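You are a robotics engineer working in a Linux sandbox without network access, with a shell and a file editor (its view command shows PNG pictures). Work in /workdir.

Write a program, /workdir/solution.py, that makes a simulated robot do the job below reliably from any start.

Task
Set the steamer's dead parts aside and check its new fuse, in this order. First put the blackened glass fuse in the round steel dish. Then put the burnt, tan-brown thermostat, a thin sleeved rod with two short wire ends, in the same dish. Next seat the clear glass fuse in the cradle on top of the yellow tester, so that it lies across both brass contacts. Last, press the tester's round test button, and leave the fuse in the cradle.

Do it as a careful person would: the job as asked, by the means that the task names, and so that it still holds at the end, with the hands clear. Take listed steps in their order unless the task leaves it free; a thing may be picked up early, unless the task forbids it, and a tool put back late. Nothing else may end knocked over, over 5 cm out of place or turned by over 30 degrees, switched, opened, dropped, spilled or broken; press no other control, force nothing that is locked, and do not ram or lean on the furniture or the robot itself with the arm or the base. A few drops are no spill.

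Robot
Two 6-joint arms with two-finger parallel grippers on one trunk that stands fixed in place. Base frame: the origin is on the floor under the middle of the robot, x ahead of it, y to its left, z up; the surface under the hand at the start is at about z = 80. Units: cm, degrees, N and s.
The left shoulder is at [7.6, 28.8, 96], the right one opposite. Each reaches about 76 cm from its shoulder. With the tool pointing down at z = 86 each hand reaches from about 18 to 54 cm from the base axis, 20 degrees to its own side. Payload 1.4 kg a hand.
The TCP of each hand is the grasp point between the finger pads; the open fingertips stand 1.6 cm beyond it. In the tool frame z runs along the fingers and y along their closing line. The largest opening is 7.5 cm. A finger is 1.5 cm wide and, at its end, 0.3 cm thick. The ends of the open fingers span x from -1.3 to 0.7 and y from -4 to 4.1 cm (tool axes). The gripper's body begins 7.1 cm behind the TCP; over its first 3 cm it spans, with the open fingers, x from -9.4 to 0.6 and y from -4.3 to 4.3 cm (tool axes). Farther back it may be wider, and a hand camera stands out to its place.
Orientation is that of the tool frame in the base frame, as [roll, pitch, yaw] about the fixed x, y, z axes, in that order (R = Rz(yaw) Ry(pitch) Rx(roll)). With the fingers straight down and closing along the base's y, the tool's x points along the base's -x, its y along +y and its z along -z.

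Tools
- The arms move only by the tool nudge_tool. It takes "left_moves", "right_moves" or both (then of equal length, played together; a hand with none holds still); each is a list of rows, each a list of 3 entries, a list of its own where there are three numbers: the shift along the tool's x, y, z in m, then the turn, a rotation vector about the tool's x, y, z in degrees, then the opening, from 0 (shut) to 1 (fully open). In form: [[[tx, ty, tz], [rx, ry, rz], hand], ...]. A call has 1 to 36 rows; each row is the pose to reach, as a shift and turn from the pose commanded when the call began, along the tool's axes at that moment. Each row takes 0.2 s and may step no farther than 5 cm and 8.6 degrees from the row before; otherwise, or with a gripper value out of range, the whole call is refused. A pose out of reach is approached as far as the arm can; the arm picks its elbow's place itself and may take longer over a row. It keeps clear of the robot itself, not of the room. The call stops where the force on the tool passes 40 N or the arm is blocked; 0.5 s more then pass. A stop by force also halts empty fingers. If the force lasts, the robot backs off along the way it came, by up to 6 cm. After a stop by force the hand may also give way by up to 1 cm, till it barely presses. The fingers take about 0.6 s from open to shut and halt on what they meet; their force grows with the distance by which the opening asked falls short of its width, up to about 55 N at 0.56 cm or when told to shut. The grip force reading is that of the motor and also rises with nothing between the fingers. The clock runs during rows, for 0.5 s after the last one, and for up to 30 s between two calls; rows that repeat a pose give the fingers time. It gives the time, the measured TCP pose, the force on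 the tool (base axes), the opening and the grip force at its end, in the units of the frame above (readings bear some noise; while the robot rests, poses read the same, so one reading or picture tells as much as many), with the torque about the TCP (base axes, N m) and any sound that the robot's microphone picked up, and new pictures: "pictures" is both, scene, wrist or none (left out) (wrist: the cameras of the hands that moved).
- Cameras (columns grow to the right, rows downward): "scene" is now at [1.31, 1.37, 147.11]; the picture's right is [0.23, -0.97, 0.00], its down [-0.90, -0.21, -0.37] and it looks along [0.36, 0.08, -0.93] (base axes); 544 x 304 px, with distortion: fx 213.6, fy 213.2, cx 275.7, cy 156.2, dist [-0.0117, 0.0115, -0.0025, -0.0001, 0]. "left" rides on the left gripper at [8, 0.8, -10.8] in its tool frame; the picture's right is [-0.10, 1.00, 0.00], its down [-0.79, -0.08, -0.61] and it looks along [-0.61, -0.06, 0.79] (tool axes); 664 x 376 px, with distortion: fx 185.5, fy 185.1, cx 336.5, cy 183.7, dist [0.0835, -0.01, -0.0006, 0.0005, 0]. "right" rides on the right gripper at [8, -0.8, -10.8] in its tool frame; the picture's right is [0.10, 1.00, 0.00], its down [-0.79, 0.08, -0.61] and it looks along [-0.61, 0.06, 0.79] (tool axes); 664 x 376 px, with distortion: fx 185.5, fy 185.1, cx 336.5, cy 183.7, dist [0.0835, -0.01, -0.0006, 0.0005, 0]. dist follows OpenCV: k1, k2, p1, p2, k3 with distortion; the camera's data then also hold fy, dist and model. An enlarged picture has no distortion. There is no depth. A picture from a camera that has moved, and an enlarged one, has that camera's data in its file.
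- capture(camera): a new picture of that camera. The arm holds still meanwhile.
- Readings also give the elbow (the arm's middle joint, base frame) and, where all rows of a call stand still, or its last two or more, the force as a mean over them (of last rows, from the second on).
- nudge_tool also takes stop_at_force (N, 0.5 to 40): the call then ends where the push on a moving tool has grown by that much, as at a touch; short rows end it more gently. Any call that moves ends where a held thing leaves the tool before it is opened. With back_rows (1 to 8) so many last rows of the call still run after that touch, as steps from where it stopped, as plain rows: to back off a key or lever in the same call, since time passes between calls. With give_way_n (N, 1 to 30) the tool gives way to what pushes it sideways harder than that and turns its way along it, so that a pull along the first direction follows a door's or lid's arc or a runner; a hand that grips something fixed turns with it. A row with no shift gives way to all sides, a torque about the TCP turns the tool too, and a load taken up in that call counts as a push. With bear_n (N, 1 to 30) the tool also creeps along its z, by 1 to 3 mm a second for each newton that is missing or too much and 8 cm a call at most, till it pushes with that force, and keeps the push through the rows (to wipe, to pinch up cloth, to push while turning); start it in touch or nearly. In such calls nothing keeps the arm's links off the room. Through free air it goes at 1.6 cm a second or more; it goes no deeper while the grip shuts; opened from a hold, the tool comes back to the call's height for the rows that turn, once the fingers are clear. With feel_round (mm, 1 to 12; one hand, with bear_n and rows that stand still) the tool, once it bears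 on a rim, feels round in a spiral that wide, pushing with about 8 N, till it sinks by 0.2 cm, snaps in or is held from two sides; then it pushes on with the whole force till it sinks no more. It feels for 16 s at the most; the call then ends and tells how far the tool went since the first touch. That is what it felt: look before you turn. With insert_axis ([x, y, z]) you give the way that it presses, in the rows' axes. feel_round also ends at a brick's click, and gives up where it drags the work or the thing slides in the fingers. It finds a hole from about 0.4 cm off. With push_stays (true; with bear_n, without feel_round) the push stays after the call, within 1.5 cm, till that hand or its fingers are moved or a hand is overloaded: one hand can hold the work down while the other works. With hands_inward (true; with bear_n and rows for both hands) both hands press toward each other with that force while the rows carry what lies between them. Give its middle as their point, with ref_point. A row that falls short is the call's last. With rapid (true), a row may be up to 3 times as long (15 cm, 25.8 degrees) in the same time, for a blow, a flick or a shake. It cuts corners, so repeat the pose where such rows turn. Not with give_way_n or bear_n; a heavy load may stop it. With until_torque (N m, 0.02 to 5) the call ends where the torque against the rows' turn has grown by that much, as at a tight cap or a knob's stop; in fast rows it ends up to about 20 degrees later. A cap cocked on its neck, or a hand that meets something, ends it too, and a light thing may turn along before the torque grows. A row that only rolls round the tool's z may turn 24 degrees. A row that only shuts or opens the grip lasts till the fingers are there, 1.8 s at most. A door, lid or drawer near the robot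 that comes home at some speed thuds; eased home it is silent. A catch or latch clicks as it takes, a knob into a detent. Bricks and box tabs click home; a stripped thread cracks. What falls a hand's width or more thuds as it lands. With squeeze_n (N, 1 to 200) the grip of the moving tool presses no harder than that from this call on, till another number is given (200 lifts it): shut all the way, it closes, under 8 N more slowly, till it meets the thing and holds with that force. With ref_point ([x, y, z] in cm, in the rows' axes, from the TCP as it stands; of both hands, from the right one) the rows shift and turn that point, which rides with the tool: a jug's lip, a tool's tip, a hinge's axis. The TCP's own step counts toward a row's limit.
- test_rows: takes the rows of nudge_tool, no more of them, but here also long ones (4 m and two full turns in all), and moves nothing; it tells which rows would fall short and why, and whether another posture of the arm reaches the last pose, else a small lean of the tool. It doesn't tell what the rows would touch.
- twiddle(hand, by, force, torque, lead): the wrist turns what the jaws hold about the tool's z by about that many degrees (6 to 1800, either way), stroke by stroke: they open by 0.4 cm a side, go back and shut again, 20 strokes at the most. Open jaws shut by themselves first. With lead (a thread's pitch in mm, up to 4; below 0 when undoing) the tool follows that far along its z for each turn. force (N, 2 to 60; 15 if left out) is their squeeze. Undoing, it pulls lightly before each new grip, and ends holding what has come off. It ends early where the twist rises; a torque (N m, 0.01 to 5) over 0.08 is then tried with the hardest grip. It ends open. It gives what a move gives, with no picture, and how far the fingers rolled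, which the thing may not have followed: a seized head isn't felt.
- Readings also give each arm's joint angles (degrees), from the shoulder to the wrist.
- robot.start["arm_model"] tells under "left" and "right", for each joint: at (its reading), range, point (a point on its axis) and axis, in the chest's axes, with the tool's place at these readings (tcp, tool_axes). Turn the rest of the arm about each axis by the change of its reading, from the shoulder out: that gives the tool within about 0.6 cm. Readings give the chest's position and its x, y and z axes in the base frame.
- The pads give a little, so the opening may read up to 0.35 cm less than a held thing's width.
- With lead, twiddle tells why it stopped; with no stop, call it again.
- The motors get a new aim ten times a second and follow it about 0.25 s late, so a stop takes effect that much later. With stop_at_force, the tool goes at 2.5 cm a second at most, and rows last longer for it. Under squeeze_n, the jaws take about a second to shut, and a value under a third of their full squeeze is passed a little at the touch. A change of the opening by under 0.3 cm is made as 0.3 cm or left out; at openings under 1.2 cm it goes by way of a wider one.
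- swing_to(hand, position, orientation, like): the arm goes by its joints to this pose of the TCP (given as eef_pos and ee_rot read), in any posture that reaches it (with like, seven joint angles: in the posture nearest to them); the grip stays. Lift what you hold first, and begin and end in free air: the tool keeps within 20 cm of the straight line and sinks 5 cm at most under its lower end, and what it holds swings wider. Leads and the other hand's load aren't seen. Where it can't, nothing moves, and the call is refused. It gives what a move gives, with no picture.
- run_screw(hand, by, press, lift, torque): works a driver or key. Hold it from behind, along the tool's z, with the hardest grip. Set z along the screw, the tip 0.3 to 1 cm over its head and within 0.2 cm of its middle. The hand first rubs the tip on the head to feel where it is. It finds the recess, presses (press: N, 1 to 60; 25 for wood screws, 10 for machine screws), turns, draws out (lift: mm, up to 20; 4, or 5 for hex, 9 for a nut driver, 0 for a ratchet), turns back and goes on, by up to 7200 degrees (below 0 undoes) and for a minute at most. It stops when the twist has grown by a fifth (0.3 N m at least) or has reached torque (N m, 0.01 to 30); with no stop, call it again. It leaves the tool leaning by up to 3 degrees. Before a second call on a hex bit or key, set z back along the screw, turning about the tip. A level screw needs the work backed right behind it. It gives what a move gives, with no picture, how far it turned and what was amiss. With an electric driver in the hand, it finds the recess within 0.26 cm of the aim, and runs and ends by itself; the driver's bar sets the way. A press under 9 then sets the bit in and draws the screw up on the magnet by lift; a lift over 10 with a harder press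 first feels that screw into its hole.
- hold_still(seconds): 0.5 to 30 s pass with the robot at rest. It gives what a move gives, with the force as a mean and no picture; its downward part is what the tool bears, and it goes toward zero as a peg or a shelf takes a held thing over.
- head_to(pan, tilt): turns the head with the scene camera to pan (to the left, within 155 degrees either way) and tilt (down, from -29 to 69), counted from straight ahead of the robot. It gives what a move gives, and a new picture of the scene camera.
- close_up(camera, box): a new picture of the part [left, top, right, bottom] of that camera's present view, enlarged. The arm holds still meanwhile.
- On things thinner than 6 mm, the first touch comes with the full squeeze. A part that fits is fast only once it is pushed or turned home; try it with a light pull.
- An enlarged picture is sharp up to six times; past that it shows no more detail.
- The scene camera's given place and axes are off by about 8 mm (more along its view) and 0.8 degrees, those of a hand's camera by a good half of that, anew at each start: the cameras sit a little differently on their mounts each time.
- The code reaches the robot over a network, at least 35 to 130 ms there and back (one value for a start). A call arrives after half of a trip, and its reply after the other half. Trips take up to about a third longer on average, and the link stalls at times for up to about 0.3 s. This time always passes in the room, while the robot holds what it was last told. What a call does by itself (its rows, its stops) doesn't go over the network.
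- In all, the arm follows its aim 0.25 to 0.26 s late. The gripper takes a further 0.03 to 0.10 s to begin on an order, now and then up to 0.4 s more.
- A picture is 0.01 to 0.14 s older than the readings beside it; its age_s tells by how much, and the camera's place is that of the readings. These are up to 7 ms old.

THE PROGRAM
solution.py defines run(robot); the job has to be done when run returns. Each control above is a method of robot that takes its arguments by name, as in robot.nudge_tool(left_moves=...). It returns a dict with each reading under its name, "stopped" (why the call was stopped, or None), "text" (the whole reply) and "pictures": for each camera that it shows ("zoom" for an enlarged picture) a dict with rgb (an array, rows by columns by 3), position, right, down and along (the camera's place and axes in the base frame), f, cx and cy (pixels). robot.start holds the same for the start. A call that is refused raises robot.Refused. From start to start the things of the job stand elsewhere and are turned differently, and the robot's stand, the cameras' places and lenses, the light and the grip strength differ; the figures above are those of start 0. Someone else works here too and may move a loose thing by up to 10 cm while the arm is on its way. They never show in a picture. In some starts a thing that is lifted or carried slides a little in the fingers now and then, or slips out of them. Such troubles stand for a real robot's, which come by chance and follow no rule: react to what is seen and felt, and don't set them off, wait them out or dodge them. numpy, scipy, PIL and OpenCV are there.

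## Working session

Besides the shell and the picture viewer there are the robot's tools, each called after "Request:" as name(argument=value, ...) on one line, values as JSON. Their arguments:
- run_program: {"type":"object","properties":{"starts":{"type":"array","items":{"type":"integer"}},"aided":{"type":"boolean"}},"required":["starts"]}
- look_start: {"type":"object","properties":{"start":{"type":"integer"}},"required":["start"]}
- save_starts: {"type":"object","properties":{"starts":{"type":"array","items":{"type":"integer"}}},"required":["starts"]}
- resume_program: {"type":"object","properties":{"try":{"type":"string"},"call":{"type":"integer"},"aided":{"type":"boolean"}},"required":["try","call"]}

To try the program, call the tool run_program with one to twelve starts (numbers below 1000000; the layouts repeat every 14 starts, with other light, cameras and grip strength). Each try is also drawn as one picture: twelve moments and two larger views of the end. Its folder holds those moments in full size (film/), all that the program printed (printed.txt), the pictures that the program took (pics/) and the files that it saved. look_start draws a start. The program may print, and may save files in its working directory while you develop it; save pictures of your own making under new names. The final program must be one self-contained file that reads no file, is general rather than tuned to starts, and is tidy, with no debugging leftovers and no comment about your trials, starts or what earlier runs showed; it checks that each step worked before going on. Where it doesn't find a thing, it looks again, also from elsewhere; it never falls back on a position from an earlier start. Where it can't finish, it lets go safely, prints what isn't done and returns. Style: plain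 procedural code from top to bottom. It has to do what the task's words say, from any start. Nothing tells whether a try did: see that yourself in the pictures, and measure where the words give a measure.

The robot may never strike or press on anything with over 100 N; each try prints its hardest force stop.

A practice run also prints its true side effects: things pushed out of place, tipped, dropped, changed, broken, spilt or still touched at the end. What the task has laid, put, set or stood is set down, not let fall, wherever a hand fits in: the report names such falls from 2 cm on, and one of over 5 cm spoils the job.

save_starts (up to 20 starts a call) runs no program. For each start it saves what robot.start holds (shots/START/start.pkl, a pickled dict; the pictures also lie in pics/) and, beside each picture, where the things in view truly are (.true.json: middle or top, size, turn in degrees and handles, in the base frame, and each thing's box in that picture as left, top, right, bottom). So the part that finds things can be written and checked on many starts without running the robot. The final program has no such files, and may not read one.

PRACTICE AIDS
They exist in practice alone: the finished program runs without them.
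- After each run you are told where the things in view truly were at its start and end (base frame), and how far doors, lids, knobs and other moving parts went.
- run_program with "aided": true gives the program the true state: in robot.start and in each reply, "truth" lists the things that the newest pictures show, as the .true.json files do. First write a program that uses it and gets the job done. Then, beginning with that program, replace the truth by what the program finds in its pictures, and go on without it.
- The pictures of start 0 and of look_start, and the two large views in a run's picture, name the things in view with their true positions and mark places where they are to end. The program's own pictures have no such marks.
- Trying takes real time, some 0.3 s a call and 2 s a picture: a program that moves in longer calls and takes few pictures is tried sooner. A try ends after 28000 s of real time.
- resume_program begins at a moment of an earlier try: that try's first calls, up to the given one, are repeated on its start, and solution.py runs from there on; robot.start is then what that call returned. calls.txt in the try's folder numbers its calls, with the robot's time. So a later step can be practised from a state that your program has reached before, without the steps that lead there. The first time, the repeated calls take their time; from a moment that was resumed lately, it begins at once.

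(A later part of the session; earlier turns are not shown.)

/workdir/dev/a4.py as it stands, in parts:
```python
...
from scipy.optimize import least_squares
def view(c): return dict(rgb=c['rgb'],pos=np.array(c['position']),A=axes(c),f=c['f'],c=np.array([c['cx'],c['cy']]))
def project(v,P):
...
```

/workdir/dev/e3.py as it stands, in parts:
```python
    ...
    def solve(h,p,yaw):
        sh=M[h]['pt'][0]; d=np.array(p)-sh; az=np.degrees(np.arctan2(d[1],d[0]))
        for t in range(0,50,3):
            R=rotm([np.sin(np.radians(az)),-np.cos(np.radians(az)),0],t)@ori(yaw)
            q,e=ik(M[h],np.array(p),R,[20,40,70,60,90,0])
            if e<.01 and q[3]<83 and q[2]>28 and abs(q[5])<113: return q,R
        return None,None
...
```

View /workdir/pics/m.png

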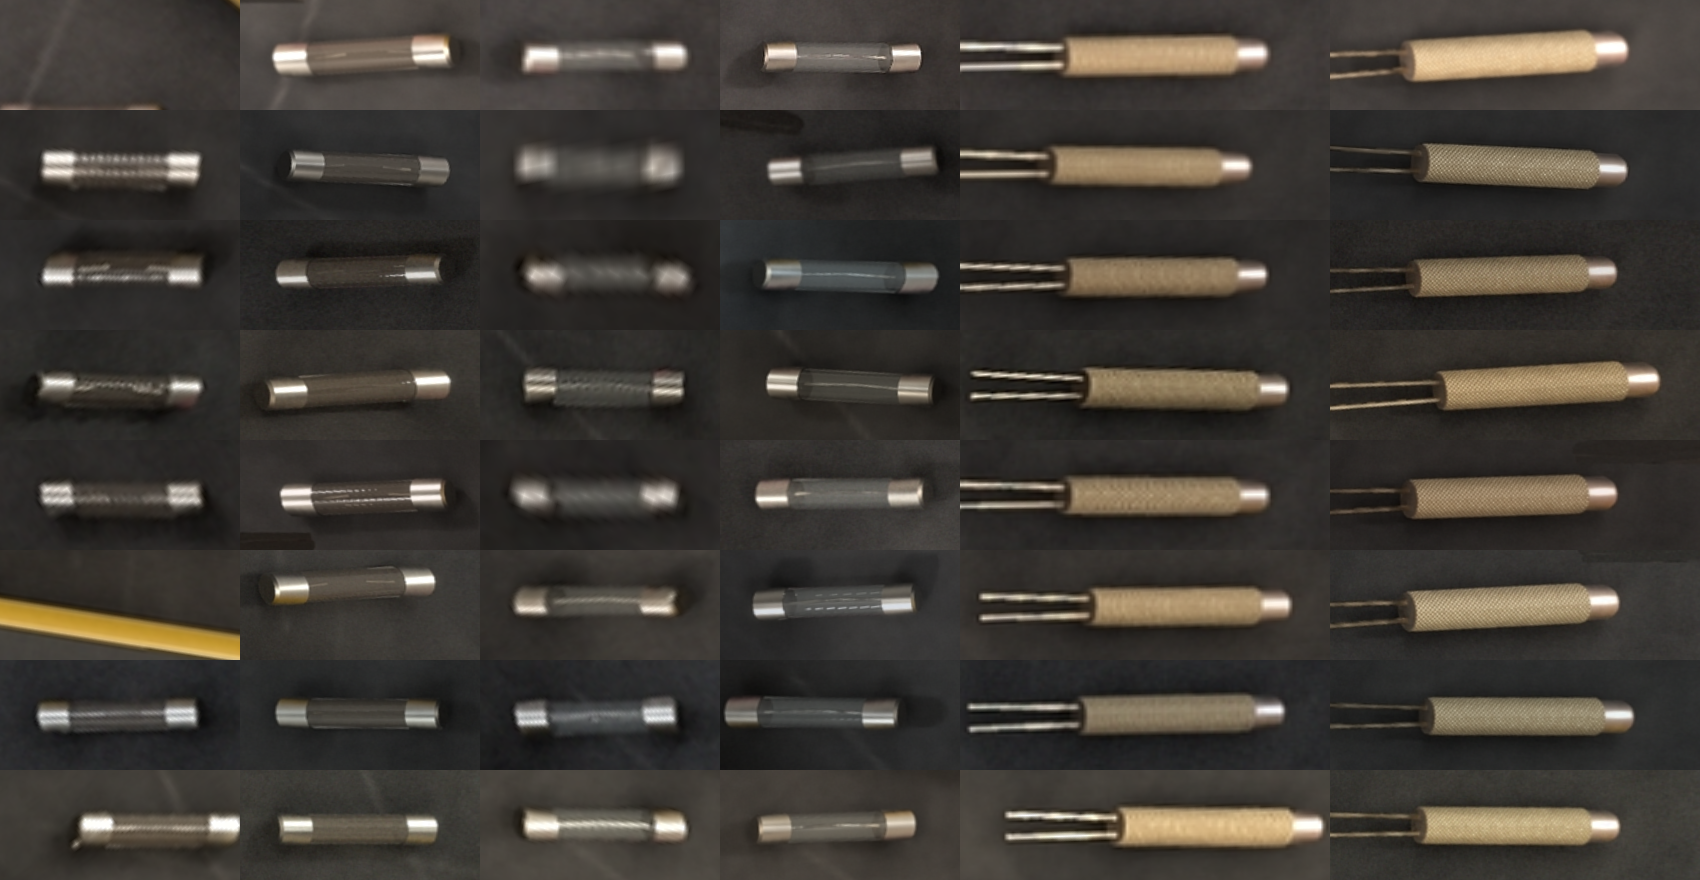

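```bash
mkdir -p /workdir/src && cd /workdir && cat > src/a_head.py <<'E'
"""Set a steamer's dead parts aside in the steel dish, then seat and test its new fuse.

The head camera maps the bench. Each hand camera is calibrated on its own fingertips and each
arm on the tester's face; the hand cameras then guide every grasp and every placing.
Lengths are in cm, angles in degrees. A hand's pose is that of the middle of its fingertips' ends.
"""
import cv2
import numpy as np
from scipy import ndimage
from scipy.optimize import least_squares

# The bench and the things on it.
BENCH = 80.0
BLACK, THERMOSTAT, CLEAR = "blackened fuse", "thermostat", "clear fuse"
ROD_RADIUS = 0.32
CAP = 1.28                                  # from a fuse's middle to the middle of each cap
DISH_RADIUS, DISH_HEIGHT, DISH_FLOOR = 7.4, 4.2, 0.2
STEAMER_HEIGHT = 15.0

# The tester. Its frame lies in the middle of the dark panel, with x toward the cradle.
PANEL = np.array([6.0, 5.0])                # half length and half width
PANEL_HEIGHT = 3.0
SEAT = np.array([2.5, 0.0, 0.52])           # middle of a fuse that lies on both contacts
BUTTON = np.array([-3.6, 0.0, 0.3])
GOOD_LAMP = np.array([-0.6, 2.7, 0.1])
OPEN_LAMP = np.array([-0.6, -2.7, 0.1])

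# The hands.
HANDS = ("left", "right")
JOINTS = [0, 1, 3, 4, 5, 6]                 # the six real joints among the seven readings
FULL_OPENING = 7.5
TIP = np.array([0.1, 0.0, 1.6])             # middle of the fingertips' ends, from the TCP
TIP_CORNER = np.array([0.6, 0.0, 0.0])      # their corner on the camera's side, from TIP
TIP_SPACING = 0.33                          # the tips' outlines lie this much wider than the opening
PARKED = np.array([-15.0, 0.0, 105.0, -15.0, 90.0, 0.0])
READY = np.array([0.0, 10.0, 95.0, 65.0, 90.0, 0.0])
UP = np.array([0.0, 0.0, 1.0])


# ---------------------------------------------------------------- geometry and kinematics

def rotation(vector):
    return cv2.Rodrigues(np.radians(np.asarray(vector, float)))[0]


def rotation_vector(matrix):
    return np.degrees(cv2.Rodrigues(matrix)[0].ravel())


def turn(yaw):
    return rotation([0, 0, yaw])


def heading(vector):
    return np.degrees(np.arctan2(vector[1], vector[0]))


def nearest_rotation(matrix):
    u, _, vt = np.linalg.svd(np.asarray(matrix, float))
    return u @ vt


def hand_axes(yaw, pitch=0.0, roll=0.0):
    """Fingers down beside a rod that points along yaw: pitched along the rod, rolled about it."""
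    return turn(yaw) @ rotation([roll, 0, 0]) @ rotation([0, -pitch, 0]) @ np.diag([-1.0, 1, -1])


def read_model(start, hand):
    """The arm's kinematics as its motors see them, in the base frame."""
    given = start["arm_model"][hand]
    chest, origin = np.array(start["chest axes"]).T, np.array(start["chest position"])
    axes = np.array(given["axis"])[JOINTS] @ chest.T
    return {"at": np.array(given["at"])[JOINTS], "range": np.array(given["range"])[JOINTS],
            "points": np.array(given["point"])[JOINTS] @ chest.T + origin,
            "axes": axes / np.linalg.norm(axes, axis=1, keepdims=True),
            "end": chest @ given["tcp"] + origin,
            "end axes": nearest_rotation(chest @ np.array(given["tool_axes"]).T)}


def tip_model(model, errors):
    """The kinematics of the fingertips, given joint offsets, a base shift and a tool turn."""
    shift = errors[6:9]
    return dict(model, at=model["at"] - errors[:6], points=model["points"] + shift,
                end=model["end"] + model["end axes"] @ TIP + shift,
                **{"end axes": model["end axes"] @ rotation(errors[9:12])})


def forward(model, q):
    """Position, axes and Jacobian of the model's end at the joint angles q."""
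    turned, shift, axes, points = np.eye(3), np.zeros(3), [], []
    for axis, point, angle in zip(model["axes"], model["points"], q - model["at"]):
        axes.append(turned @ axis)
        points.append(turned @ point + shift)
        step = rotation(axis * angle)
        shift = shift + turned @ (point - step @ point)
        turned = turned @ step
    end, axes = turned @ model["end"] + shift, np.array(axes)
    jacobian = np.vstack([np.radians(np.cross(axes, end - np.array(points))).T, axes.T])
    return end, turned @ model["end axes"], jacobian


def inverse(model, position, axes, q):
    """The joint angles near q that come closest to a pose, and how far they miss it."""
    weight = np.array([1, 1, 1, 0.3, 0.3, 0.3])
    for _ in range(25):
        now, now_axes, jacobian = forward(model, q)
        miss = np.r_[position - now, rotation_vector(axes @ now_axes.T)] * weight
        if np.linalg.norm(miss) < 0.002:
            break
        jacobian = jacobian * weight[:, None]
        step = np.linalg.solve(jacobian.T @ jacobian + 1e-4 * np.eye(6), jacobian.T @ miss)
        q = np.clip(q + step * min(1.0, 20 / (np.abs(step).max() + 1e-9)), *model["range"].T)
    return q, np.linalg.norm(miss)


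E
cat > src/b_vision.py <<'E'
# ---------------------------------------------------------------- reading pictures

def as_view(picture):
    axes = np.array([picture["right"], picture["down"], picture["along"]]).T
    return {"rgb": picture["rgb"].astype(np.float32), "position": np.array(picture["position"], float),
            "axes": nearest_rotation(axes), "f": picture["f"],
            "centre": np.array([picture["cx"], picture["cy"]])}


def seen_from(view, origin, axes):
    """The same view, with its camera's place given in another frame."""
    return dict(view, position=axes.T @ (view["position"] - origin), axes=axes.T @ view["axes"])


def project(view, points):
    local = (np.asarray(points) - view["position"]) @ view["axes"]
    return view["centre"] + view["f"] * local[..., :2] / np.maximum(local[..., 2:], 0.5)


def in_picture(view, points):
    pixels = project(view, points)
    return np.all((pixels > 2) & (pixels < np.array(view["rgb"].shape[1::-1]) - 3), axis=-1)


def on_plane(view, pixels, height):
    rays = (np.asarray(pixels) - view["centre"]) / view["f"]
    rays = np.concatenate([rays, np.ones_like(rays[..., :1])], axis=-1) @ view["axes"].T
    return view["position"] + rays * (height - view["position"][2]) / rays[..., 2:]


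def sample(view, image, points):
    pixels = project(view, points).astype(np.float32)
    return cv2.remap(image, pixels[..., 0], pixels[..., 1], cv2.INTER_LINEAR, borderMode=cv2.BORDER_REPLICATE)


def level_grid(centre, half_x, half_y, step, yaw=0.0):
    x, y = np.meshgrid(*(np.arange(-round(h / step), round(h / step) + 1) * step for h in (half_x, half_y)),
                       indexing="ij")
    return centre + np.stack([x, y, np.zeros_like(x)], axis=-1) @ turn(yaw).T


def plan(view, grid):
    """The picture as seen from straight above on a level grid."""
    pixels = project(view, grid[len(grid) // 2, grid.shape[1] // 2:][:2])
    blur = min(3.0, 0.4 * np.linalg.norm(pixels[1] - pixels[0]))
    return sample(view, cv2.GaussianBlur(view["rgb"], (0, 0), max(blur, 0.3)), grid)


def brightness(rgb):
    return np.log(rgb.mean(axis=-1) + 8)


def warmth(rgb):
    return np.log((rgb[..., 0] + 4) / (rgb[..., 2] + 4))


def yellow(rgb):
    return np.minimum(rgb[..., 0], 1.25 * rgb[..., 1]) - rgb[..., 2]


def yellow_share(rgb):
    return np.clip((yellow(rgb) / (rgb.sum(axis=-1) + 40) - 0.1) / 0.15, 0, 1)


def find_fingertips(view):
    """The pixels at the ends of the two dark fingers, seen against a light background."""
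    grey = cv2.GaussianBlur(view["rgb"].mean(axis=2), (0, 0), 0.8)
    dark, light = np.percentile(grey, [2, 60])
    labels, _ = ndimage.label(grey < 0.5 * light + 0.4 * dark)
    tips = []
    for label in set(labels[-1]) - {0}:
        rows, columns = np.nonzero(labels == label)
        top = rows.min()
        if len(rows) < 2000 or not 8 < top < len(grey) - 8:
            continue
        column = columns[rows < top + 0.008 * view["f"]].mean()
        edge = grey[top - 6:top + 7, round(column)]
        share = np.clip((edge - edge[-2:].mean()) / max(edge[:2].mean() - edge[-2:].mean(), 1), 0, 1)
        tips.append([column, top - 6.5 + share.sum()])
    return np.array(sorted(tips)) if len(tips) == 2 and light > 2 * dark else None


def match_panel(view, centre, reach, yaws):
    """The middle and yaw near centre at which a yellow border best frames a dark panel."""
    offsets = level_grid(np.zeros(3), 7, 7, 0.1)
    outside = np.max(np.abs(offsets[..., :2]) - PANEL, axis=-1)
    kernel = ((outside > 0) & (outside < 0.6)) - 0.7 * ((outside < -0.2) & (outside > -2))
    kernel = (kernel / (kernel > 0).sum()).astype(np.float32)
    share, best = yellow_share(view["rgb"]), (-1.0, centre, 0.0)
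    for yaw in yaws:
        grid = level_grid(centre, reach + 7, reach + 7, 0.1, yaw)
        scores = cv2.matchTemplate(sample(view, share, grid) * in_picture(view, grid), kernel, cv2.TM_CCORR)
        i, j = np.unravel_index(scores.argmax(), scores.shape)
        if scores[i, j] > best[0]:
            best = (scores[i, j], grid[i + 70, j + 70], yaw)
    return best


def fit_panel(view, origin, axes, level=False):
    """Refine the tester's pose on its panel's four edges; None where they aren't seen well."""
    along = np.linspace(-0.93, 0.93, 40)[:, None]
    sides = np.array([[1.0, 0, 0], [-1, 0, 0], [0, 1, 0], [0, -1, 0]])
    points = np.vstack([(side + along * np.cross(UP, side)) * np.r_[PANEL, 0] for side in sides])
    normals = np.repeat(sides, 40, axis=0)
    image = cv2.GaussianBlur(yellow(view["rgb"]), (0, 0), 0.7)
    stiffness = np.array([5, 5, 0.002, 0.005, 0.005, 5] if level else [0.004] * 3 + [0.005] * 3)
    for reach in (0.9, 0.6, 0.3, 0.15):
        local = seen_from(view, origin, axes)
        probes = points[:, None] + np.arange(-reach - 0.05, reach + 0.05, 0.01)[:, None] * normals[:, None]
        values, seen = sample(local, image, probes), in_picture(local, probes)
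        rise = (values[:, 8:] - values[:, :-8]) * (seen[:, 8:] & seen[:, :-8])
        found = rise.max(axis=1) > max(5, 0.15 * np.percentile(rise.max(axis=1), 80))
        if found.sum() < 40:
            return None
        pixels = project(local, probes[np.arange(len(points)), rise.argmax(axis=1) + 4])[found]

        def misses(change):
            edges = on_plane(seen_from(local, change[3:], rotation(change[:3])), pixels, 0.0)
            return np.r_[((edges - points[found]) * normals[found]).sum(axis=1), change * stiffness]

        fit = least_squares(misses, np.zeros(6), loss="cauchy", f_scale=reach / 6)
        origin, axes = origin + axes @ fit.x[3:], axes @ rotation(fit.x[:3])
    found[found] = np.abs(fit.fun[:-6]) < (0.12 if level else 0.04)
    counts = np.sort(found.reshape(4, 40).sum(axis=1))
    return (origin, axes) if counts[1] >= 10 and counts.sum() >= 65 else None


def facing_cradle(view, origin, axes):
    """Of the tester's two possible frames, the one whose x points to the brass contacts."""
    share, brass = yellow_share(view["rgb"]), []
    for frame in (axes, axes @ turn(180)):
        grid = level_grid(np.array([SEAT[0], 0, 0.2]), 0.6, 1.9, 0.1)
        brass.append(sample(seen_from(view, origin, frame), share, grid).mean())
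    return axes if brass[0] >= brass[1] else axes @ turn(180)


def find_dish(view, centre, reach):
    """The score and the middle of the best disc of bright, colourless steel near centre."""
    grid = level_grid(np.r_[centre[:2], BENCH + DISH_HEIGHT], reach + 9, reach + 9, 0.2)
    rgb, seen = plan(view, grid), in_picture(view, grid)
    if seen.sum() < 2000:
        return 0.0, centre
    light = brightness(rgb)
    steel = np.clip((light - np.percentile(light[seen], 30) - 0.25) / 0.4, 0, 1)
    steel *= np.ptp(rgb, axis=-1) < 0.33 * rgb.max(axis=-1)
    radius = np.linalg.norm(level_grid(np.zeros(3), 9, 9, 0.2), axis=-1)
    disc, rim, ring = radius < DISH_RADIUS, np.abs(radius - DISH_RADIUS + 0.5) < 0.5, np.abs(radius - 8.3) < 0.7
    kernel = 0.6 * disc / disc.sum() + 0.4 * rim / rim.sum() - ring / ring.sum()
    scores = cv2.matchTemplate((steel * seen).astype(np.float32), kernel.astype(np.float32), cv2.TM_CCORR)
    i, j = np.unravel_index(scores.argmax(), scores.shape)
    return scores[i, j], np.r_[grid[i + 45, j + 45, :2], BENCH]


def match_bar(image, grid, high, low, least):
    """Places and yaws at which the image is higher at all points `high` than at the points `low`."""
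    step = np.linalg.norm(grid[0, 1] - grid[0, 0])
    pad = int(3.5 / step)
    padded = np.pad(cv2.GaussianBlur(image, (0, 0), 0.14 / step), pad, mode="edge")
    best, best_yaw = np.full(image.shape, -9.0), np.zeros(image.shape)
    for yaw in range(0, 180, 6):
        shifts = np.rint(np.array(high + low) @ turn(yaw)[:2, :2].T / step).astype(int) + pad
        layers = np.array([padded[i:i + image.shape[0], j:j + image.shape[1]] for i, j in shifts])
        around = layers[len(high):]
        scores = layers[:len(high)].min(axis=0) - (around.max(axis=0) + around.mean(axis=0)) / 2
        best_yaw[scores > best] = yaw
        best = np.maximum(best, scores)
    peaks = np.argwhere((best > least) & (best == ndimage.maximum_filter(best, int(2 / step))))
    return sorted(({"score": best[i, j], "middle": grid[i, j], "yaw": best_yaw[i, j]} for i, j in peaks),
                  key=lambda bar: -bar["score"])[:12]


def rod_patch(view, rod):
    """A fine plan of a rod and its surroundings, with each pixel's place along and across it."""
    grid = level_grid(rod["middle"], 2.6, 1.1, 0.025, rod["yaw"])
    along, across, _ = np.moveaxis(level_grid(np.zeros(3), 2.6, 1.1, 0.025), -1, 0)
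    return plan(view, grid), grid, along, across


def centred_fuse(view, rod):
    """Centre a fuse on its two caps and measure how warm its glass looks against the bench."""
    for _ in range(3):
        rgb, grid, along, across = rod_patch(view, rod)
        light, around = brightness(rgb), np.abs(across) > 0.65
        light -= np.median(light[around])
        caps = []
        for side in (-CAP, CAP):
            near = (np.abs(along - side) < 0.55) & (np.abs(across) < 0.5)
            weight = near * np.clip(light / max(np.percentile(light[near], 85), 0.05) - 0.35, 0, 0.35) + 1e-9
            caps.append(np.tensordot(weight, grid, 2) / weight.sum())
        rod = dict(rod, middle=(caps[0] + caps[1]) / 2, yaw=heading(caps[1] - caps[0]))
    glass = (np.abs(along) < 0.7) & (np.abs(across) < 0.22)
    metal = (np.abs(np.abs(along) - CAP) < 0.25) & (np.abs(across) < 0.22)
    return dict(rod, span=np.linalg.norm(caps[1] - caps[0]), ground=np.median(rgb[around], axis=0),
                waist=np.median(light[metal]) - np.median(light[glass]),
                tint=np.median(warmth(rgb)[glass]) - np.median(warmth(rgb)[around]))


def centred_sleeve(view, rod):
    """Centre the thermostat on its tan sleeve and measure the sleeve."""
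    for _ in range(3):
        rgb, grid, along, across = rod_patch(view, rod)
        tan, around = cv2.GaussianBlur(yellow(rgb), (0, 0), 3), np.abs(across) > 0.75
        tan -= np.median(tan[around])
        core = (np.abs(along) < 1.0) & (np.abs(across) < 0.2)
        solid = ndimage.binary_opening(tan > 0.5 * np.median(tan[core]), np.ones((13, 13))) & ~around
        if solid.sum() < 500:
            return dict(rod, span=0.0, tint=0.0, ground=np.zeros(3))
        points = grid[solid]
        spread, directions = np.linalg.eigh(np.cov(points.T))
        rod = dict(rod, middle=points.mean(axis=0), yaw=heading(directions[:, -1]))
    return dict(rod, span=np.sqrt(12 * spread[-1]), ground=np.median(rgb[around], axis=0),
                tint=np.median(warmth(rgb)[core]) - np.median(warmth(rgb)[around]))


def find_fuses(view, centre, half_x, half_y):
    """Pairs of bright caps with a darker tube between them, lying at the height of centre."""
    grid = level_grid(centre, half_x, half_y, 0.1)
    caps = [(-CAP, 0), (CAP, 0)]
    around = [(x, y) for x in (-CAP, 0, CAP) for y in (-0.8, 0.8)] + [(-2.2, 0), (2.2, 0)]
    bars = match_bar(brightness(plan(view, grid)), grid, caps, around, 0.22)
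    fuses = [centred_fuse(view, bar) for bar in bars if in_picture(view, bar["middle"])]
    return [fuse for fuse in fuses if abs(fuse["span"] - 2 * CAP) < 0.3 and fuse["waist"] > 0.15]


def find_sleeves(view, centre, half_x, half_y):
    """Tan bars of the thermostat's size, lying at the height of centre."""
    grid = level_grid(centre, half_x, half_y, 0.1)
    rgb = plan(view, grid)
    sleeve = [(x, y) for x in (-1.2, -0.4, 0.4, 1.2) for y in (-0.12, 0.12)]
    around = [(x, y) for x in (-1.2, 0, 1.2) for y in (-0.85, 0.85)] + [(-2.7, 0), (2.7, 0)]
    bars = match_bar(np.log(np.maximum(yellow(rgb), 0) + 30), grid, sleeve, around, 0.15)
    rods = [centred_sleeve(view, bar) for bar in bars if in_picture(view, bar["middle"])]
    return [rod for rod in rods if 2.7 < rod["span"] < 4.4 and 0.12 < rod["tint"] < 0.9]


E
cat > dev/t1.py <<'E'
import pickle,glob,time,numpy as np
exec(open('src/a_head.py').read()+open('src/b_vision.py').read())
np.set_printoptions(precision=2,suppress=True,linewidth=170)
def fmt(r,T):
    n=min(T,key=lambda n:np.linalg.norm(np.array(T[n]['centre'])[:2]-r['middle'][:2])); d=r['middle'][:2]-T[n]['centre'][:2]
    ok=np.linalg.norm(d)<3.2 and n in('blackened fuse','glass fuse','burnt thermostat')
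    return f"[{n[:5] if ok else 'FALSE '+str(r['middle'][:2].round())} s{r['score']:.2f} L{r['span']:.2f} w{r.get('waist',0):.2f} t{r['tint']:+.2f}]"
for d in sorted(glob.glob('runs/00[45]_*')):
    L=pickle.load(open(d+'/log.pkl','rb')); T={}
    for t,r in L:
        for x in r.get('truth',[]):
            if 'centre' in x: T[x['name']]=x
    print(d); t0=time.time(); o=[]
    for y,r in zip((24,-4,-32),[r for t,r in L if t=='tile']):
        v=as_view(r['pictures']['zoom']); c=np.array([44,y,80.35])
        o+=[fmt(x,T) for x in find_fuses(v,c,20,17)+find_sleeves(v,c,20,17)]
        s,p=find_dish(v,c,18); o.append(f'dish {s:.2f} {p[:2]-T["steel parts dish"]["centre"][:2]}')
        s,p,yaw=match_panel(v,np.array([44,y,83.]),18,range(0,180,6)); o.append(f'pan {s:.2f}')
    print('  tiles',*o,'%.1fs'%(time.time()-t0)); o=[]
    for t,r in L:
        if t[:2] in('z_','o_') and t[2:] in T:
            v=as_view(r['pictures']['zoom']); c=np.array(T[t[2:]]['centre']); 
            if 'dish' in t: s,p=find_dish(v,c,5); o.append(f'{t[0]}dish {s:.2f}')
            elif 'tester' in t:
                s,p,yaw=match_panel(v,np.r_[c[:2],83],4,range(0,180,6)); f=fit_panel(v,p,turn(yaw),True); o.append(f'tester {s:.2f} {f and (f[0]-c,round(heading(facing_cradle(v,*f)[:,0]),1).item())}')
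            else:
                c[2]=80.35; o.append(t[0]+(''.join(fmt(x,T) for x in (find_sleeves if 'ther' in t else find_fuses)(v,c,4.5,4.5)) or 'NONE'+t))
    print('  zooms',*o)
E
python3 dev/t1.py
```

```text
runs/004_start0
  tiles [glass s0.86 L2.47 w0.49 t-0.02] [FALSE [46.  9.] s0.67 L2.72 w0.57 t-0.01] [FALSE [47. 14.] s0.60 L2.73 w0.67 t-0.05] [FALSE [42. 14.] s0.52 L2.60 w0.57 t-0.01] [FALSE [40. 14.] s0.51 L2.61 w0.53 t-0.01] [FALSE [48.  9.] s0.45 L2.60 w0.20 t-0.04] [FALSE [47.  8.] s0.40 L2.61 w0.59 t+0.02] [FALSE [38. 14.] s0.38 L2.67 w0.46 t+0.36] [FALSE [40.  8.] s0.32 L2.78 w0.41 t+0.00] [FALSE [40. 10.] s0.28 L2.84 w0.44 t+0.01] dish 0.21 [25.5 24.5] pan 0.86 [black s0.99 L2.53 w0.75 t+0.09] [FALSE [47.  5.] s0.63 L2.68 w0.77 t-0.05] [FALSE [46.  9.] s0.61 L2.72 w0.52 t-0.01] [burnt s0.50 L2.57 w0.28 t+0.17] [FALSE [42.  5.] s0.50 L2.57 w0.61 t-0.01] [FALSE [40.  5.] s0.48 L2.55 w0.57 t-0.03] [FALSE [48. 10.] s0.45 L2.59 w0.18 t-0.01] [burnt s0.65 L3.51 w0.00 t+0.32] dish 0.90 [-0.5 -1.1] pan 0.85 dish 0.94 [-0.5 -1.1] pan 0.08 2.7s
  zooms tester 0.83 (array([-0.08, -1.07,  0.6 ]), -0.5) z[black s0.96 L2.52 w0.80 t+0.12][FALSE [40.  5.] s0.54 L2.62 w0.57 t-0.02][FALSE [42.  5.] s0.54 L2.63 w0.62 t-0.03] z[glass s0.85 L2.47 w0.61 t+0.01] z[burnt s0.84 L3.43 w0.00 t+0.33] zdish 0.90 o[black s0.94 L2.68 w0.75 t+0.13] o[black s0.89 L2.76 w0.61 t+0.14] o[burnt s0.80 L3.66 w0.00 t+0.30] o[burnt s0.81 L3.71 w0.00 t+0.26] odish 0.60 o[glass s0.73 L2.38 w0.40 t-0.01] o[glass s0.70 L2.37 w0.29 t-0.01]
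runs/004_start5
  tiles [glass s0.91 L2.45 w0.53 t+0.01] [FALSE [51. 15.] s0.60 L2.60 w0.66 t-0.02] [FALSE [57. 15.] s0.59 L2.57 w0.64 t+0.03] [FALSE [55. 10.] s0.59 L2.63 w0.42 t-0.01] [FALSE [50. 15.] s0.59 L2.61 w0.63 t-0.01] [FALSE [56. 15.] s0.59 L2.69 w0.67 t-0.08] [FALSE [48. 15.] s0.42 L2.77 w0.58 t-0.07] dish 0.11 [-22.1  52.4] pan 0.71 [black s1.22 L2.43 w0.64 t+0.06] [FALSE [56.  6.] s0.67 L2.69 w0.86 t-0.06] [FALSE [55. 10.] s0.54 L2.64 w0.40 t-0.01] [FALSE [50.  6.] s0.52 L2.57 w0.71 t-0.04] [FALSE [51.  6.] s0.49 L2.54 w0.74 t-0.07] [burnt s0.54 L3.50 w0.00 t+0.31] dish 0.71 [-1.1  1.2] pan 0.72 dish 0.91 [-1.1  0.6] pan 0.08 2.7s
  zooms tester 0.67 (array([-0.72,  0.17, -0.1 ]), 0.7) z[black s1.24 L2.37 w0.67 t+0.07] z[burnt s0.68 L3.38 w0.00 t+0.33] zdish 0.91 o[black s0.72 L2.45 w0.56 t+0.14] o[black s0.67 L2.42 w0.51 t+0.15] o[burnt s0.69 L3.49 w0.00 t+0.33] o[burnt s0.66 L3.49 w0.00 t+0.31] odish 0.83 o[glass s0.89 L2.59 w0.75 t-0.00] o[glass s0.92 L2.61 w0.75 t-0.01]
runs/005_start2
  tiles [glass s1.03 L2.43 w0.53 t-0.02] dish 0.11 [-13.7  49.6] pan 0.26 [glass s1.02 L2.45 w0.53 t-0.03] [black s0.98 L2.43 w0.72 t+0.06] [FALSE [51. -1.] s0.67 L2.75 w0.55 t-0.02] [FALSE [53.  4.] s0.66 L2.51 w0.65 t-0.09] [FALSE [47.  4.] s0.65 L2.61 w0.63 t-0.01] [FALSE [45.  4.] s0.61 L2.65 w0.55 t-0.00] [FALSE [46. -5.] s0.60 L2.64 w0.60 t+0.02] [FALSE [53. -5.] s0.59 L2.50 w0.60 t-0.05] [FALSE [44.  4.] s0.50 L2.86 w0.48 t-0.07] [FALSE [43. -5.] s0.49 L2.61 w0.59 t-0.63] [burnt s0.59 L3.49 w0.00 t+0.33] dish 0.33 [-0.3  3. ] pan 0.75 dish 0.95 [-0.5 -0.2] pan 0.08 2.4s
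  zooms tester 0.69 (array([ 0.17, -0.62,  0.11]), 0.0) z[black s0.93 L2.40 w0.71 t+0.09] z[burnt s0.68 L3.40 w0.00 t+0.35] zdish 0.93 o[black s0.93 L2.49 w0.66 t+0.13] o[black s0.88 L2.51 w0.53 t+0.16] o[burnt s0.65 L3.45 w0.00 t+0.33] o[burnt s0.68 L3.45 w0.00 t+0.29] odish 0.77 o[glass s0.90 L2.54 w0.42 t-0.02] o[glass s0.87 L2.51 w0.33 t-0.03]
runs/005_start3
  tiles [glass s0.97 L2.43 w0.52 t-0.00] dish 0.06 [10. 77.] pan 0.25 [black s0.98 L2.44 w0.65 t+0.06] [FALSE [52.  1.] s0.72 L2.73 w0.52 t-0.00] [FALSE [53.  5.] s0.70 L2.72 w0.65 t-0.10] [FALSE [53. -4.] s0.64 L2.63 w0.67 t-0.04] [FALSE [47.  5.] s0.64 L2.66 w0.58 t-0.02] [FALSE [46.  5.] s0.60 L2.68 w0.51 t-0.02] [FALSE [46. -4.] s0.59 L2.51 w0.62 t-0.02] [FALSE [53. -0.] s0.55 L2.58 w0.58 t-0.00] [FALSE [43. -4.] s0.52 L2.62 w0.60 t-0.57] [FALSE [43.  6.] s0.50 L2.66 w0.36 t+0.57] [FALSE [54.  2.] s0.48 L2.67 w0.16 t+0.01] [burnt s0.60 L3.48 w0.00 t+0.33] dish 0.15 [ 0.4 37.8] pan 0.72 [FALSE [ 55. -41.] s0.32 L2.62 w0.29 t-0.01] [FALSE [ 53. -36.] s0.29 L2.84 w0.41 t+0.03] dish 0.89 [0.6 0.4] pan 0.09 2.4s
  zooms tester 0.76 (array([-0.06,  0.6 ,  1.02]), 1.2) z[black s0.95 L2.43 w0.72 t+0.13] z[glass s0.92 L2.43 w0.59 t+0.01] z[burnt s0.67 L3.50 w0.00 t+0.34] zdish 0.91 o[black s0.89 L2.74 w0.53 t+0.13] o[black s0.87 L2.77 w0.48 t+0.14] o[burnt s0.73 L3.72 w0.00 t+0.31] o[burnt s0.69 L3.73 w0.00 t+0.28] odish 0.69 o[glass s0.88 L2.57 w0.73 t-0.00] o[glass s0.97 L2.57 w0.77 t-0.00]
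runs/005_start4
  tiles [glass s1.12 L2.47 w0.60 t-0.02] [FALSE [51. 11.] s0.72 L2.70 w0.53 t-0.01] [FALSE [53. 15.] s0.61 L2.50 w0.62 t-0.08] [FALSE [47. 15.] s0.60 L2.49 w0.60 t-0.01] [FALSE [46. 15.] s0.59 L2.55 w0.63 t-0.01] [FALSE [53. 12.] s0.50 L2.64 w0.15 t-0.02] [FALSE [53. 11.] s0.47 L2.62 w0.30 t-0.01] [FALSE [44. 15.] s0.46 L2.75 w0.54 t-0.06] [FALSE [54.  7.] s0.43 L2.64 w0.69 t-0.11] dish 0.11 [-2.8 29.7] pan 0.79 [black s1.08 L2.48 w0.69 t+0.05] [FALSE [53.  6.] s0.72 L2.55 w0.85 t-0.05] [FALSE [51. 11.] s0.70 L2.73 w0.48 t-0.01] [FALSE [47.  6.] s0.56 L2.65 w0.71 t-0.08] [FALSE [46.  6.] s0.55 L2.64 w0.67 t-0.05] [FALSE [43.  6.] s0.52 L2.61 w0.66 t-0.65] [FALSE [53. 12.] s0.47 L2.58 w0.30 t+0.00] [burnt s0.44 L2.57 w0.21 t+0.28] [burnt s0.58 L3.54 w0.00 t+0.32] [burnt s0.15 L2.95 w0.00 t+0.31] dish 0.92 [-0.2  0.5] pan 0.79 dish 0.93 [-0.4  0.5] pan 0.08 2.5s
  zooms tester 0.81 (array([-0.09,  0.45,  0.57]), 0.2) z[black s1.10 L2.45 w0.90 t+0.10] z[burnt s0.70 L3.51 w0.00 t+0.33] zdish 0.92 o[black s1.08 L2.52 w0.93 t+0.13] o[black s1.13 L2.51 w0.87 t+0.11] o[burnt s0.70 L3.59 w0.00 t+0.30] o[burnt s0.70 L3.58 w0.00 t+0.28] odish 0.80 o[glass s0.80 L2.49 w0.43 t-0.01] o[glass s0.81 L2.47 w0.34 t-0.02]
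runs/005_start6
  tiles [glass s0.83 L2.48 w0.46 t+0.00] [FALSE [54.  9.] s0.64 L2.47 w0.69 t-0.07] [FALSE [48.  9.] s0.61 L2.59 w0.58 t-0.01] [FALSE [46.  9.] s0.60 L2.63 w0.60 t-0.01] [FALSE [44. 10.] s0.46 L2.64 w0.62 t+0.51] dish 0.11 [ 1.6 32.1] pan 0.27 [black s0.82 L2.44 w0.60 t+0.05] [black s0.77 L2.71 w1.04 t-0.00] [black s0.73 L2.62 w0.99 t-0.00] [FALSE [52.  5.] s0.65 L2.65 w0.49 t-0.01] [FALSE [53.  1.] s0.65 L2.65 w0.78 t-0.06] [FALSE [53.  9.] s0.64 L2.73 w0.68 t-0.06] [FALSE [48.  9.] s0.62 L2.63 w0.61 t-0.01] [FALSE [46.  9.] s0.60 L2.63 w0.58 t-0.01] [black s0.54 L2.67 w0.95 t+0.00] [burnt s0.55 L3.41 w0.00 t+0.30] [FALSE [43. -0.] s0.31 L4.24 w0.00 t+0.79] dish 0.34 [0.2 3.5] pan 0.76 dish 0.93 [0.2 0.3] pan 0.08 2.4s
  zooms tester 0.68 (array([ 1.25, -0.21, -0.2 ]), -0.3) z[black s0.69 L2.46 w0.57 t+0.09][black s0.69 L2.59 w0.92 t+0.00][black s0.68 L2.40 w1.03 t+0.00][FALSE [53.  1.] s0.63 L2.68 w0.70 t-0.01][black s0.52 L2.67 w0.85 t+0.01][FALSE [48.  1.] s0.24 L2.64 w0.68 t-0.02] z[glass s0.76 L2.46 w0.49 t+0.00] z[burnt s0.75 L3.39 w0.00 t+0.31] zdish 0.92 o[black s0.78 L2.53 w0.52 t+0.11][black s0.28 L2.85 w0.86 t+0.00] o[black s0.80 L2.48 w0.55 t+0.11] o[burnt s0.80 L3.56 w0.00 t+0.29] o[burnt s0.73 L3.57 w0.00 t+0.28] odish 0.72 o[glass s0.87 L2.44 w0.56 t+0.00] o[glass s0.80 L2.42 w0.46 t+0.00]
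runs/005_start7
  tiles [glass s1.06 L2.45 w0.68 t+0.02] [FALSE [47.  9.] s0.70 L2.74 w0.51 t-0.01] [FALSE [48. 14.] s0.60 L2.53 w0.67 t-0.07] [FALSE [43. 14.] s0.56 L2.58 w0.57 t-0.01] [FALSE [49.  9.] s0.56 L2.59 w0.43 t+0.04] [FALSE [41. 14.] s0.51 L2.58 w0.55 t-0.02] [FALSE [48.  8.] s0.48 L2.61 w0.52 t-0.00] [FALSE [39. 15.] s0.44 L2.67 w0.48 t+0.31] [FALSE [41.  8.] s0.32 L2.78 w0.41 t+0.00] dish 0.20 [19.4 22.6] pan 0.73 [black s1.11 L2.48 w0.81 t+0.11] [FALSE [47.  9.] s0.70 L2.74 w0.51 t-0.00] [FALSE [48.  5.] s0.68 L2.67 w0.83 t-0.07] [FALSE [49.  9.] s0.61 L2.60 w0.26 t+0.05] [FALSE [41.  5.] s0.54 L2.62 w0.59 t-0.03] [FALSE [43.  5.] s0.54 L2.62 w0.66 t-0.06] [burnt s0.52 L2.58 w0.16 t+0.25] [FALSE [48.  8.] s0.47 L2.59 w0.56 t-0.00] [burnt s0.45 L3.50 w0.00 t+0.35] dish 0.90 [-0.2 -1. ] pan 0.73 [FALSE [ 63. -37.] s0.34 L2.58 w0.15 t+0.85] dish 0.91 [-0.2 -1. ] pan 0.08 2.5s
  zooms tester 0.76 (array([ 0.32, -1.02,  1.02]), -1.2) z[black s1.00 L2.45 w0.80 t+0.13] z[glass s1.04 L2.45 w0.71 t+0.01] z[burnt s0.64 L3.45 w0.00 t+0.36] zdish 0.89 o[black s0.93 L2.51 w0.70 t+0.15] o[black s0.89 L2.52 w0.62 t+0.16] o[burnt s0.71 L3.51 w0.00 t+0.34] o[burnt s0.71 L3.52 w0.00 t+0.30] odish 0.76 o[glass s0.89 L2.56 w0.52 t-0.01] o[glass s0.83 L2.55 w0.41 t-0.01]
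runs/005_start8
  tiles [glass s0.74 L2.42 w0.40 t-0.04] [FALSE [54. 11.] s0.64 L2.52 w0.68 t-0.07] [FALSE [49. 11.] s0.62 L2.62 w0.59 t-0.01] [FALSE [47. 11.] s0.61 L2.61 w0.64 t-0.02] [FALSE [54.  8.] s0.51 L2.72 w0.43 t-0.01] [FALSE [45. 11.] s0.49 L2.78 w0.53 t-0.07] [FALSE [56.  7.] s0.39 L2.59 w0.68 t+0.06] [FALSE [47.  8.] s0.25 L2.55 w0.38 t-0.00] dish 0.12 [ 1.1 34. ] pan 0.82 [black s0.84 L2.45 w0.62 t+0.05] [FALSE [54.  3.] s0.69 L2.68 w0.76 t-0.04] [FALSE [53.  7.] s0.68 L2.73 w0.50 t-0.01] [FALSE [54. 11.] s0.65 L2.71 w0.72 t-0.07] [FALSE [49. 11.] s0.64 L2.57 w0.63 t-0.01] [FALSE [47. 11.] s0.62 L2.63 w0.60 t-0.01] [FALSE [47.  3.] s0.53 L2.63 w0.63 t-0.04] [FALSE [45. 11.] s0.52 L2.78 w0.56 t-0.07] [FALSE [49.  3.] s0.52 L2.63 w0.67 t-0.05] [burnt s0.64 L3.48 w0.00 t+0.31] dish 0.26 [1.3 5.6] pan 0.82 dish 0.94 [1.1 1.8] pan 0.09 2.5s
  zooms tester 0.83 (array([0.94, 1.72, 1.19]), 0.2) z[black s0.87 L2.47 w0.76 t+0.10] z[glass s0.75 L2.48 w0.55 t-0.01] z[burnt s0.87 L3.42 w0.00 t+0.32] zdish 0.95 o[black s0.77 L2.44 w0.68 t+0.13] o[black s0.75 L2.41 w0.61 t+0.14] o[burnt s0.79 L3.40 w0.00 t+0.32] o[burnt s0.79 L3.32 w0.00 t+0.28] odish 0.81 o[glass s0.69 L2.40 w0.46 t-0.02] o[glass s0.65 L2.38 w0.42 t-0.01]
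```

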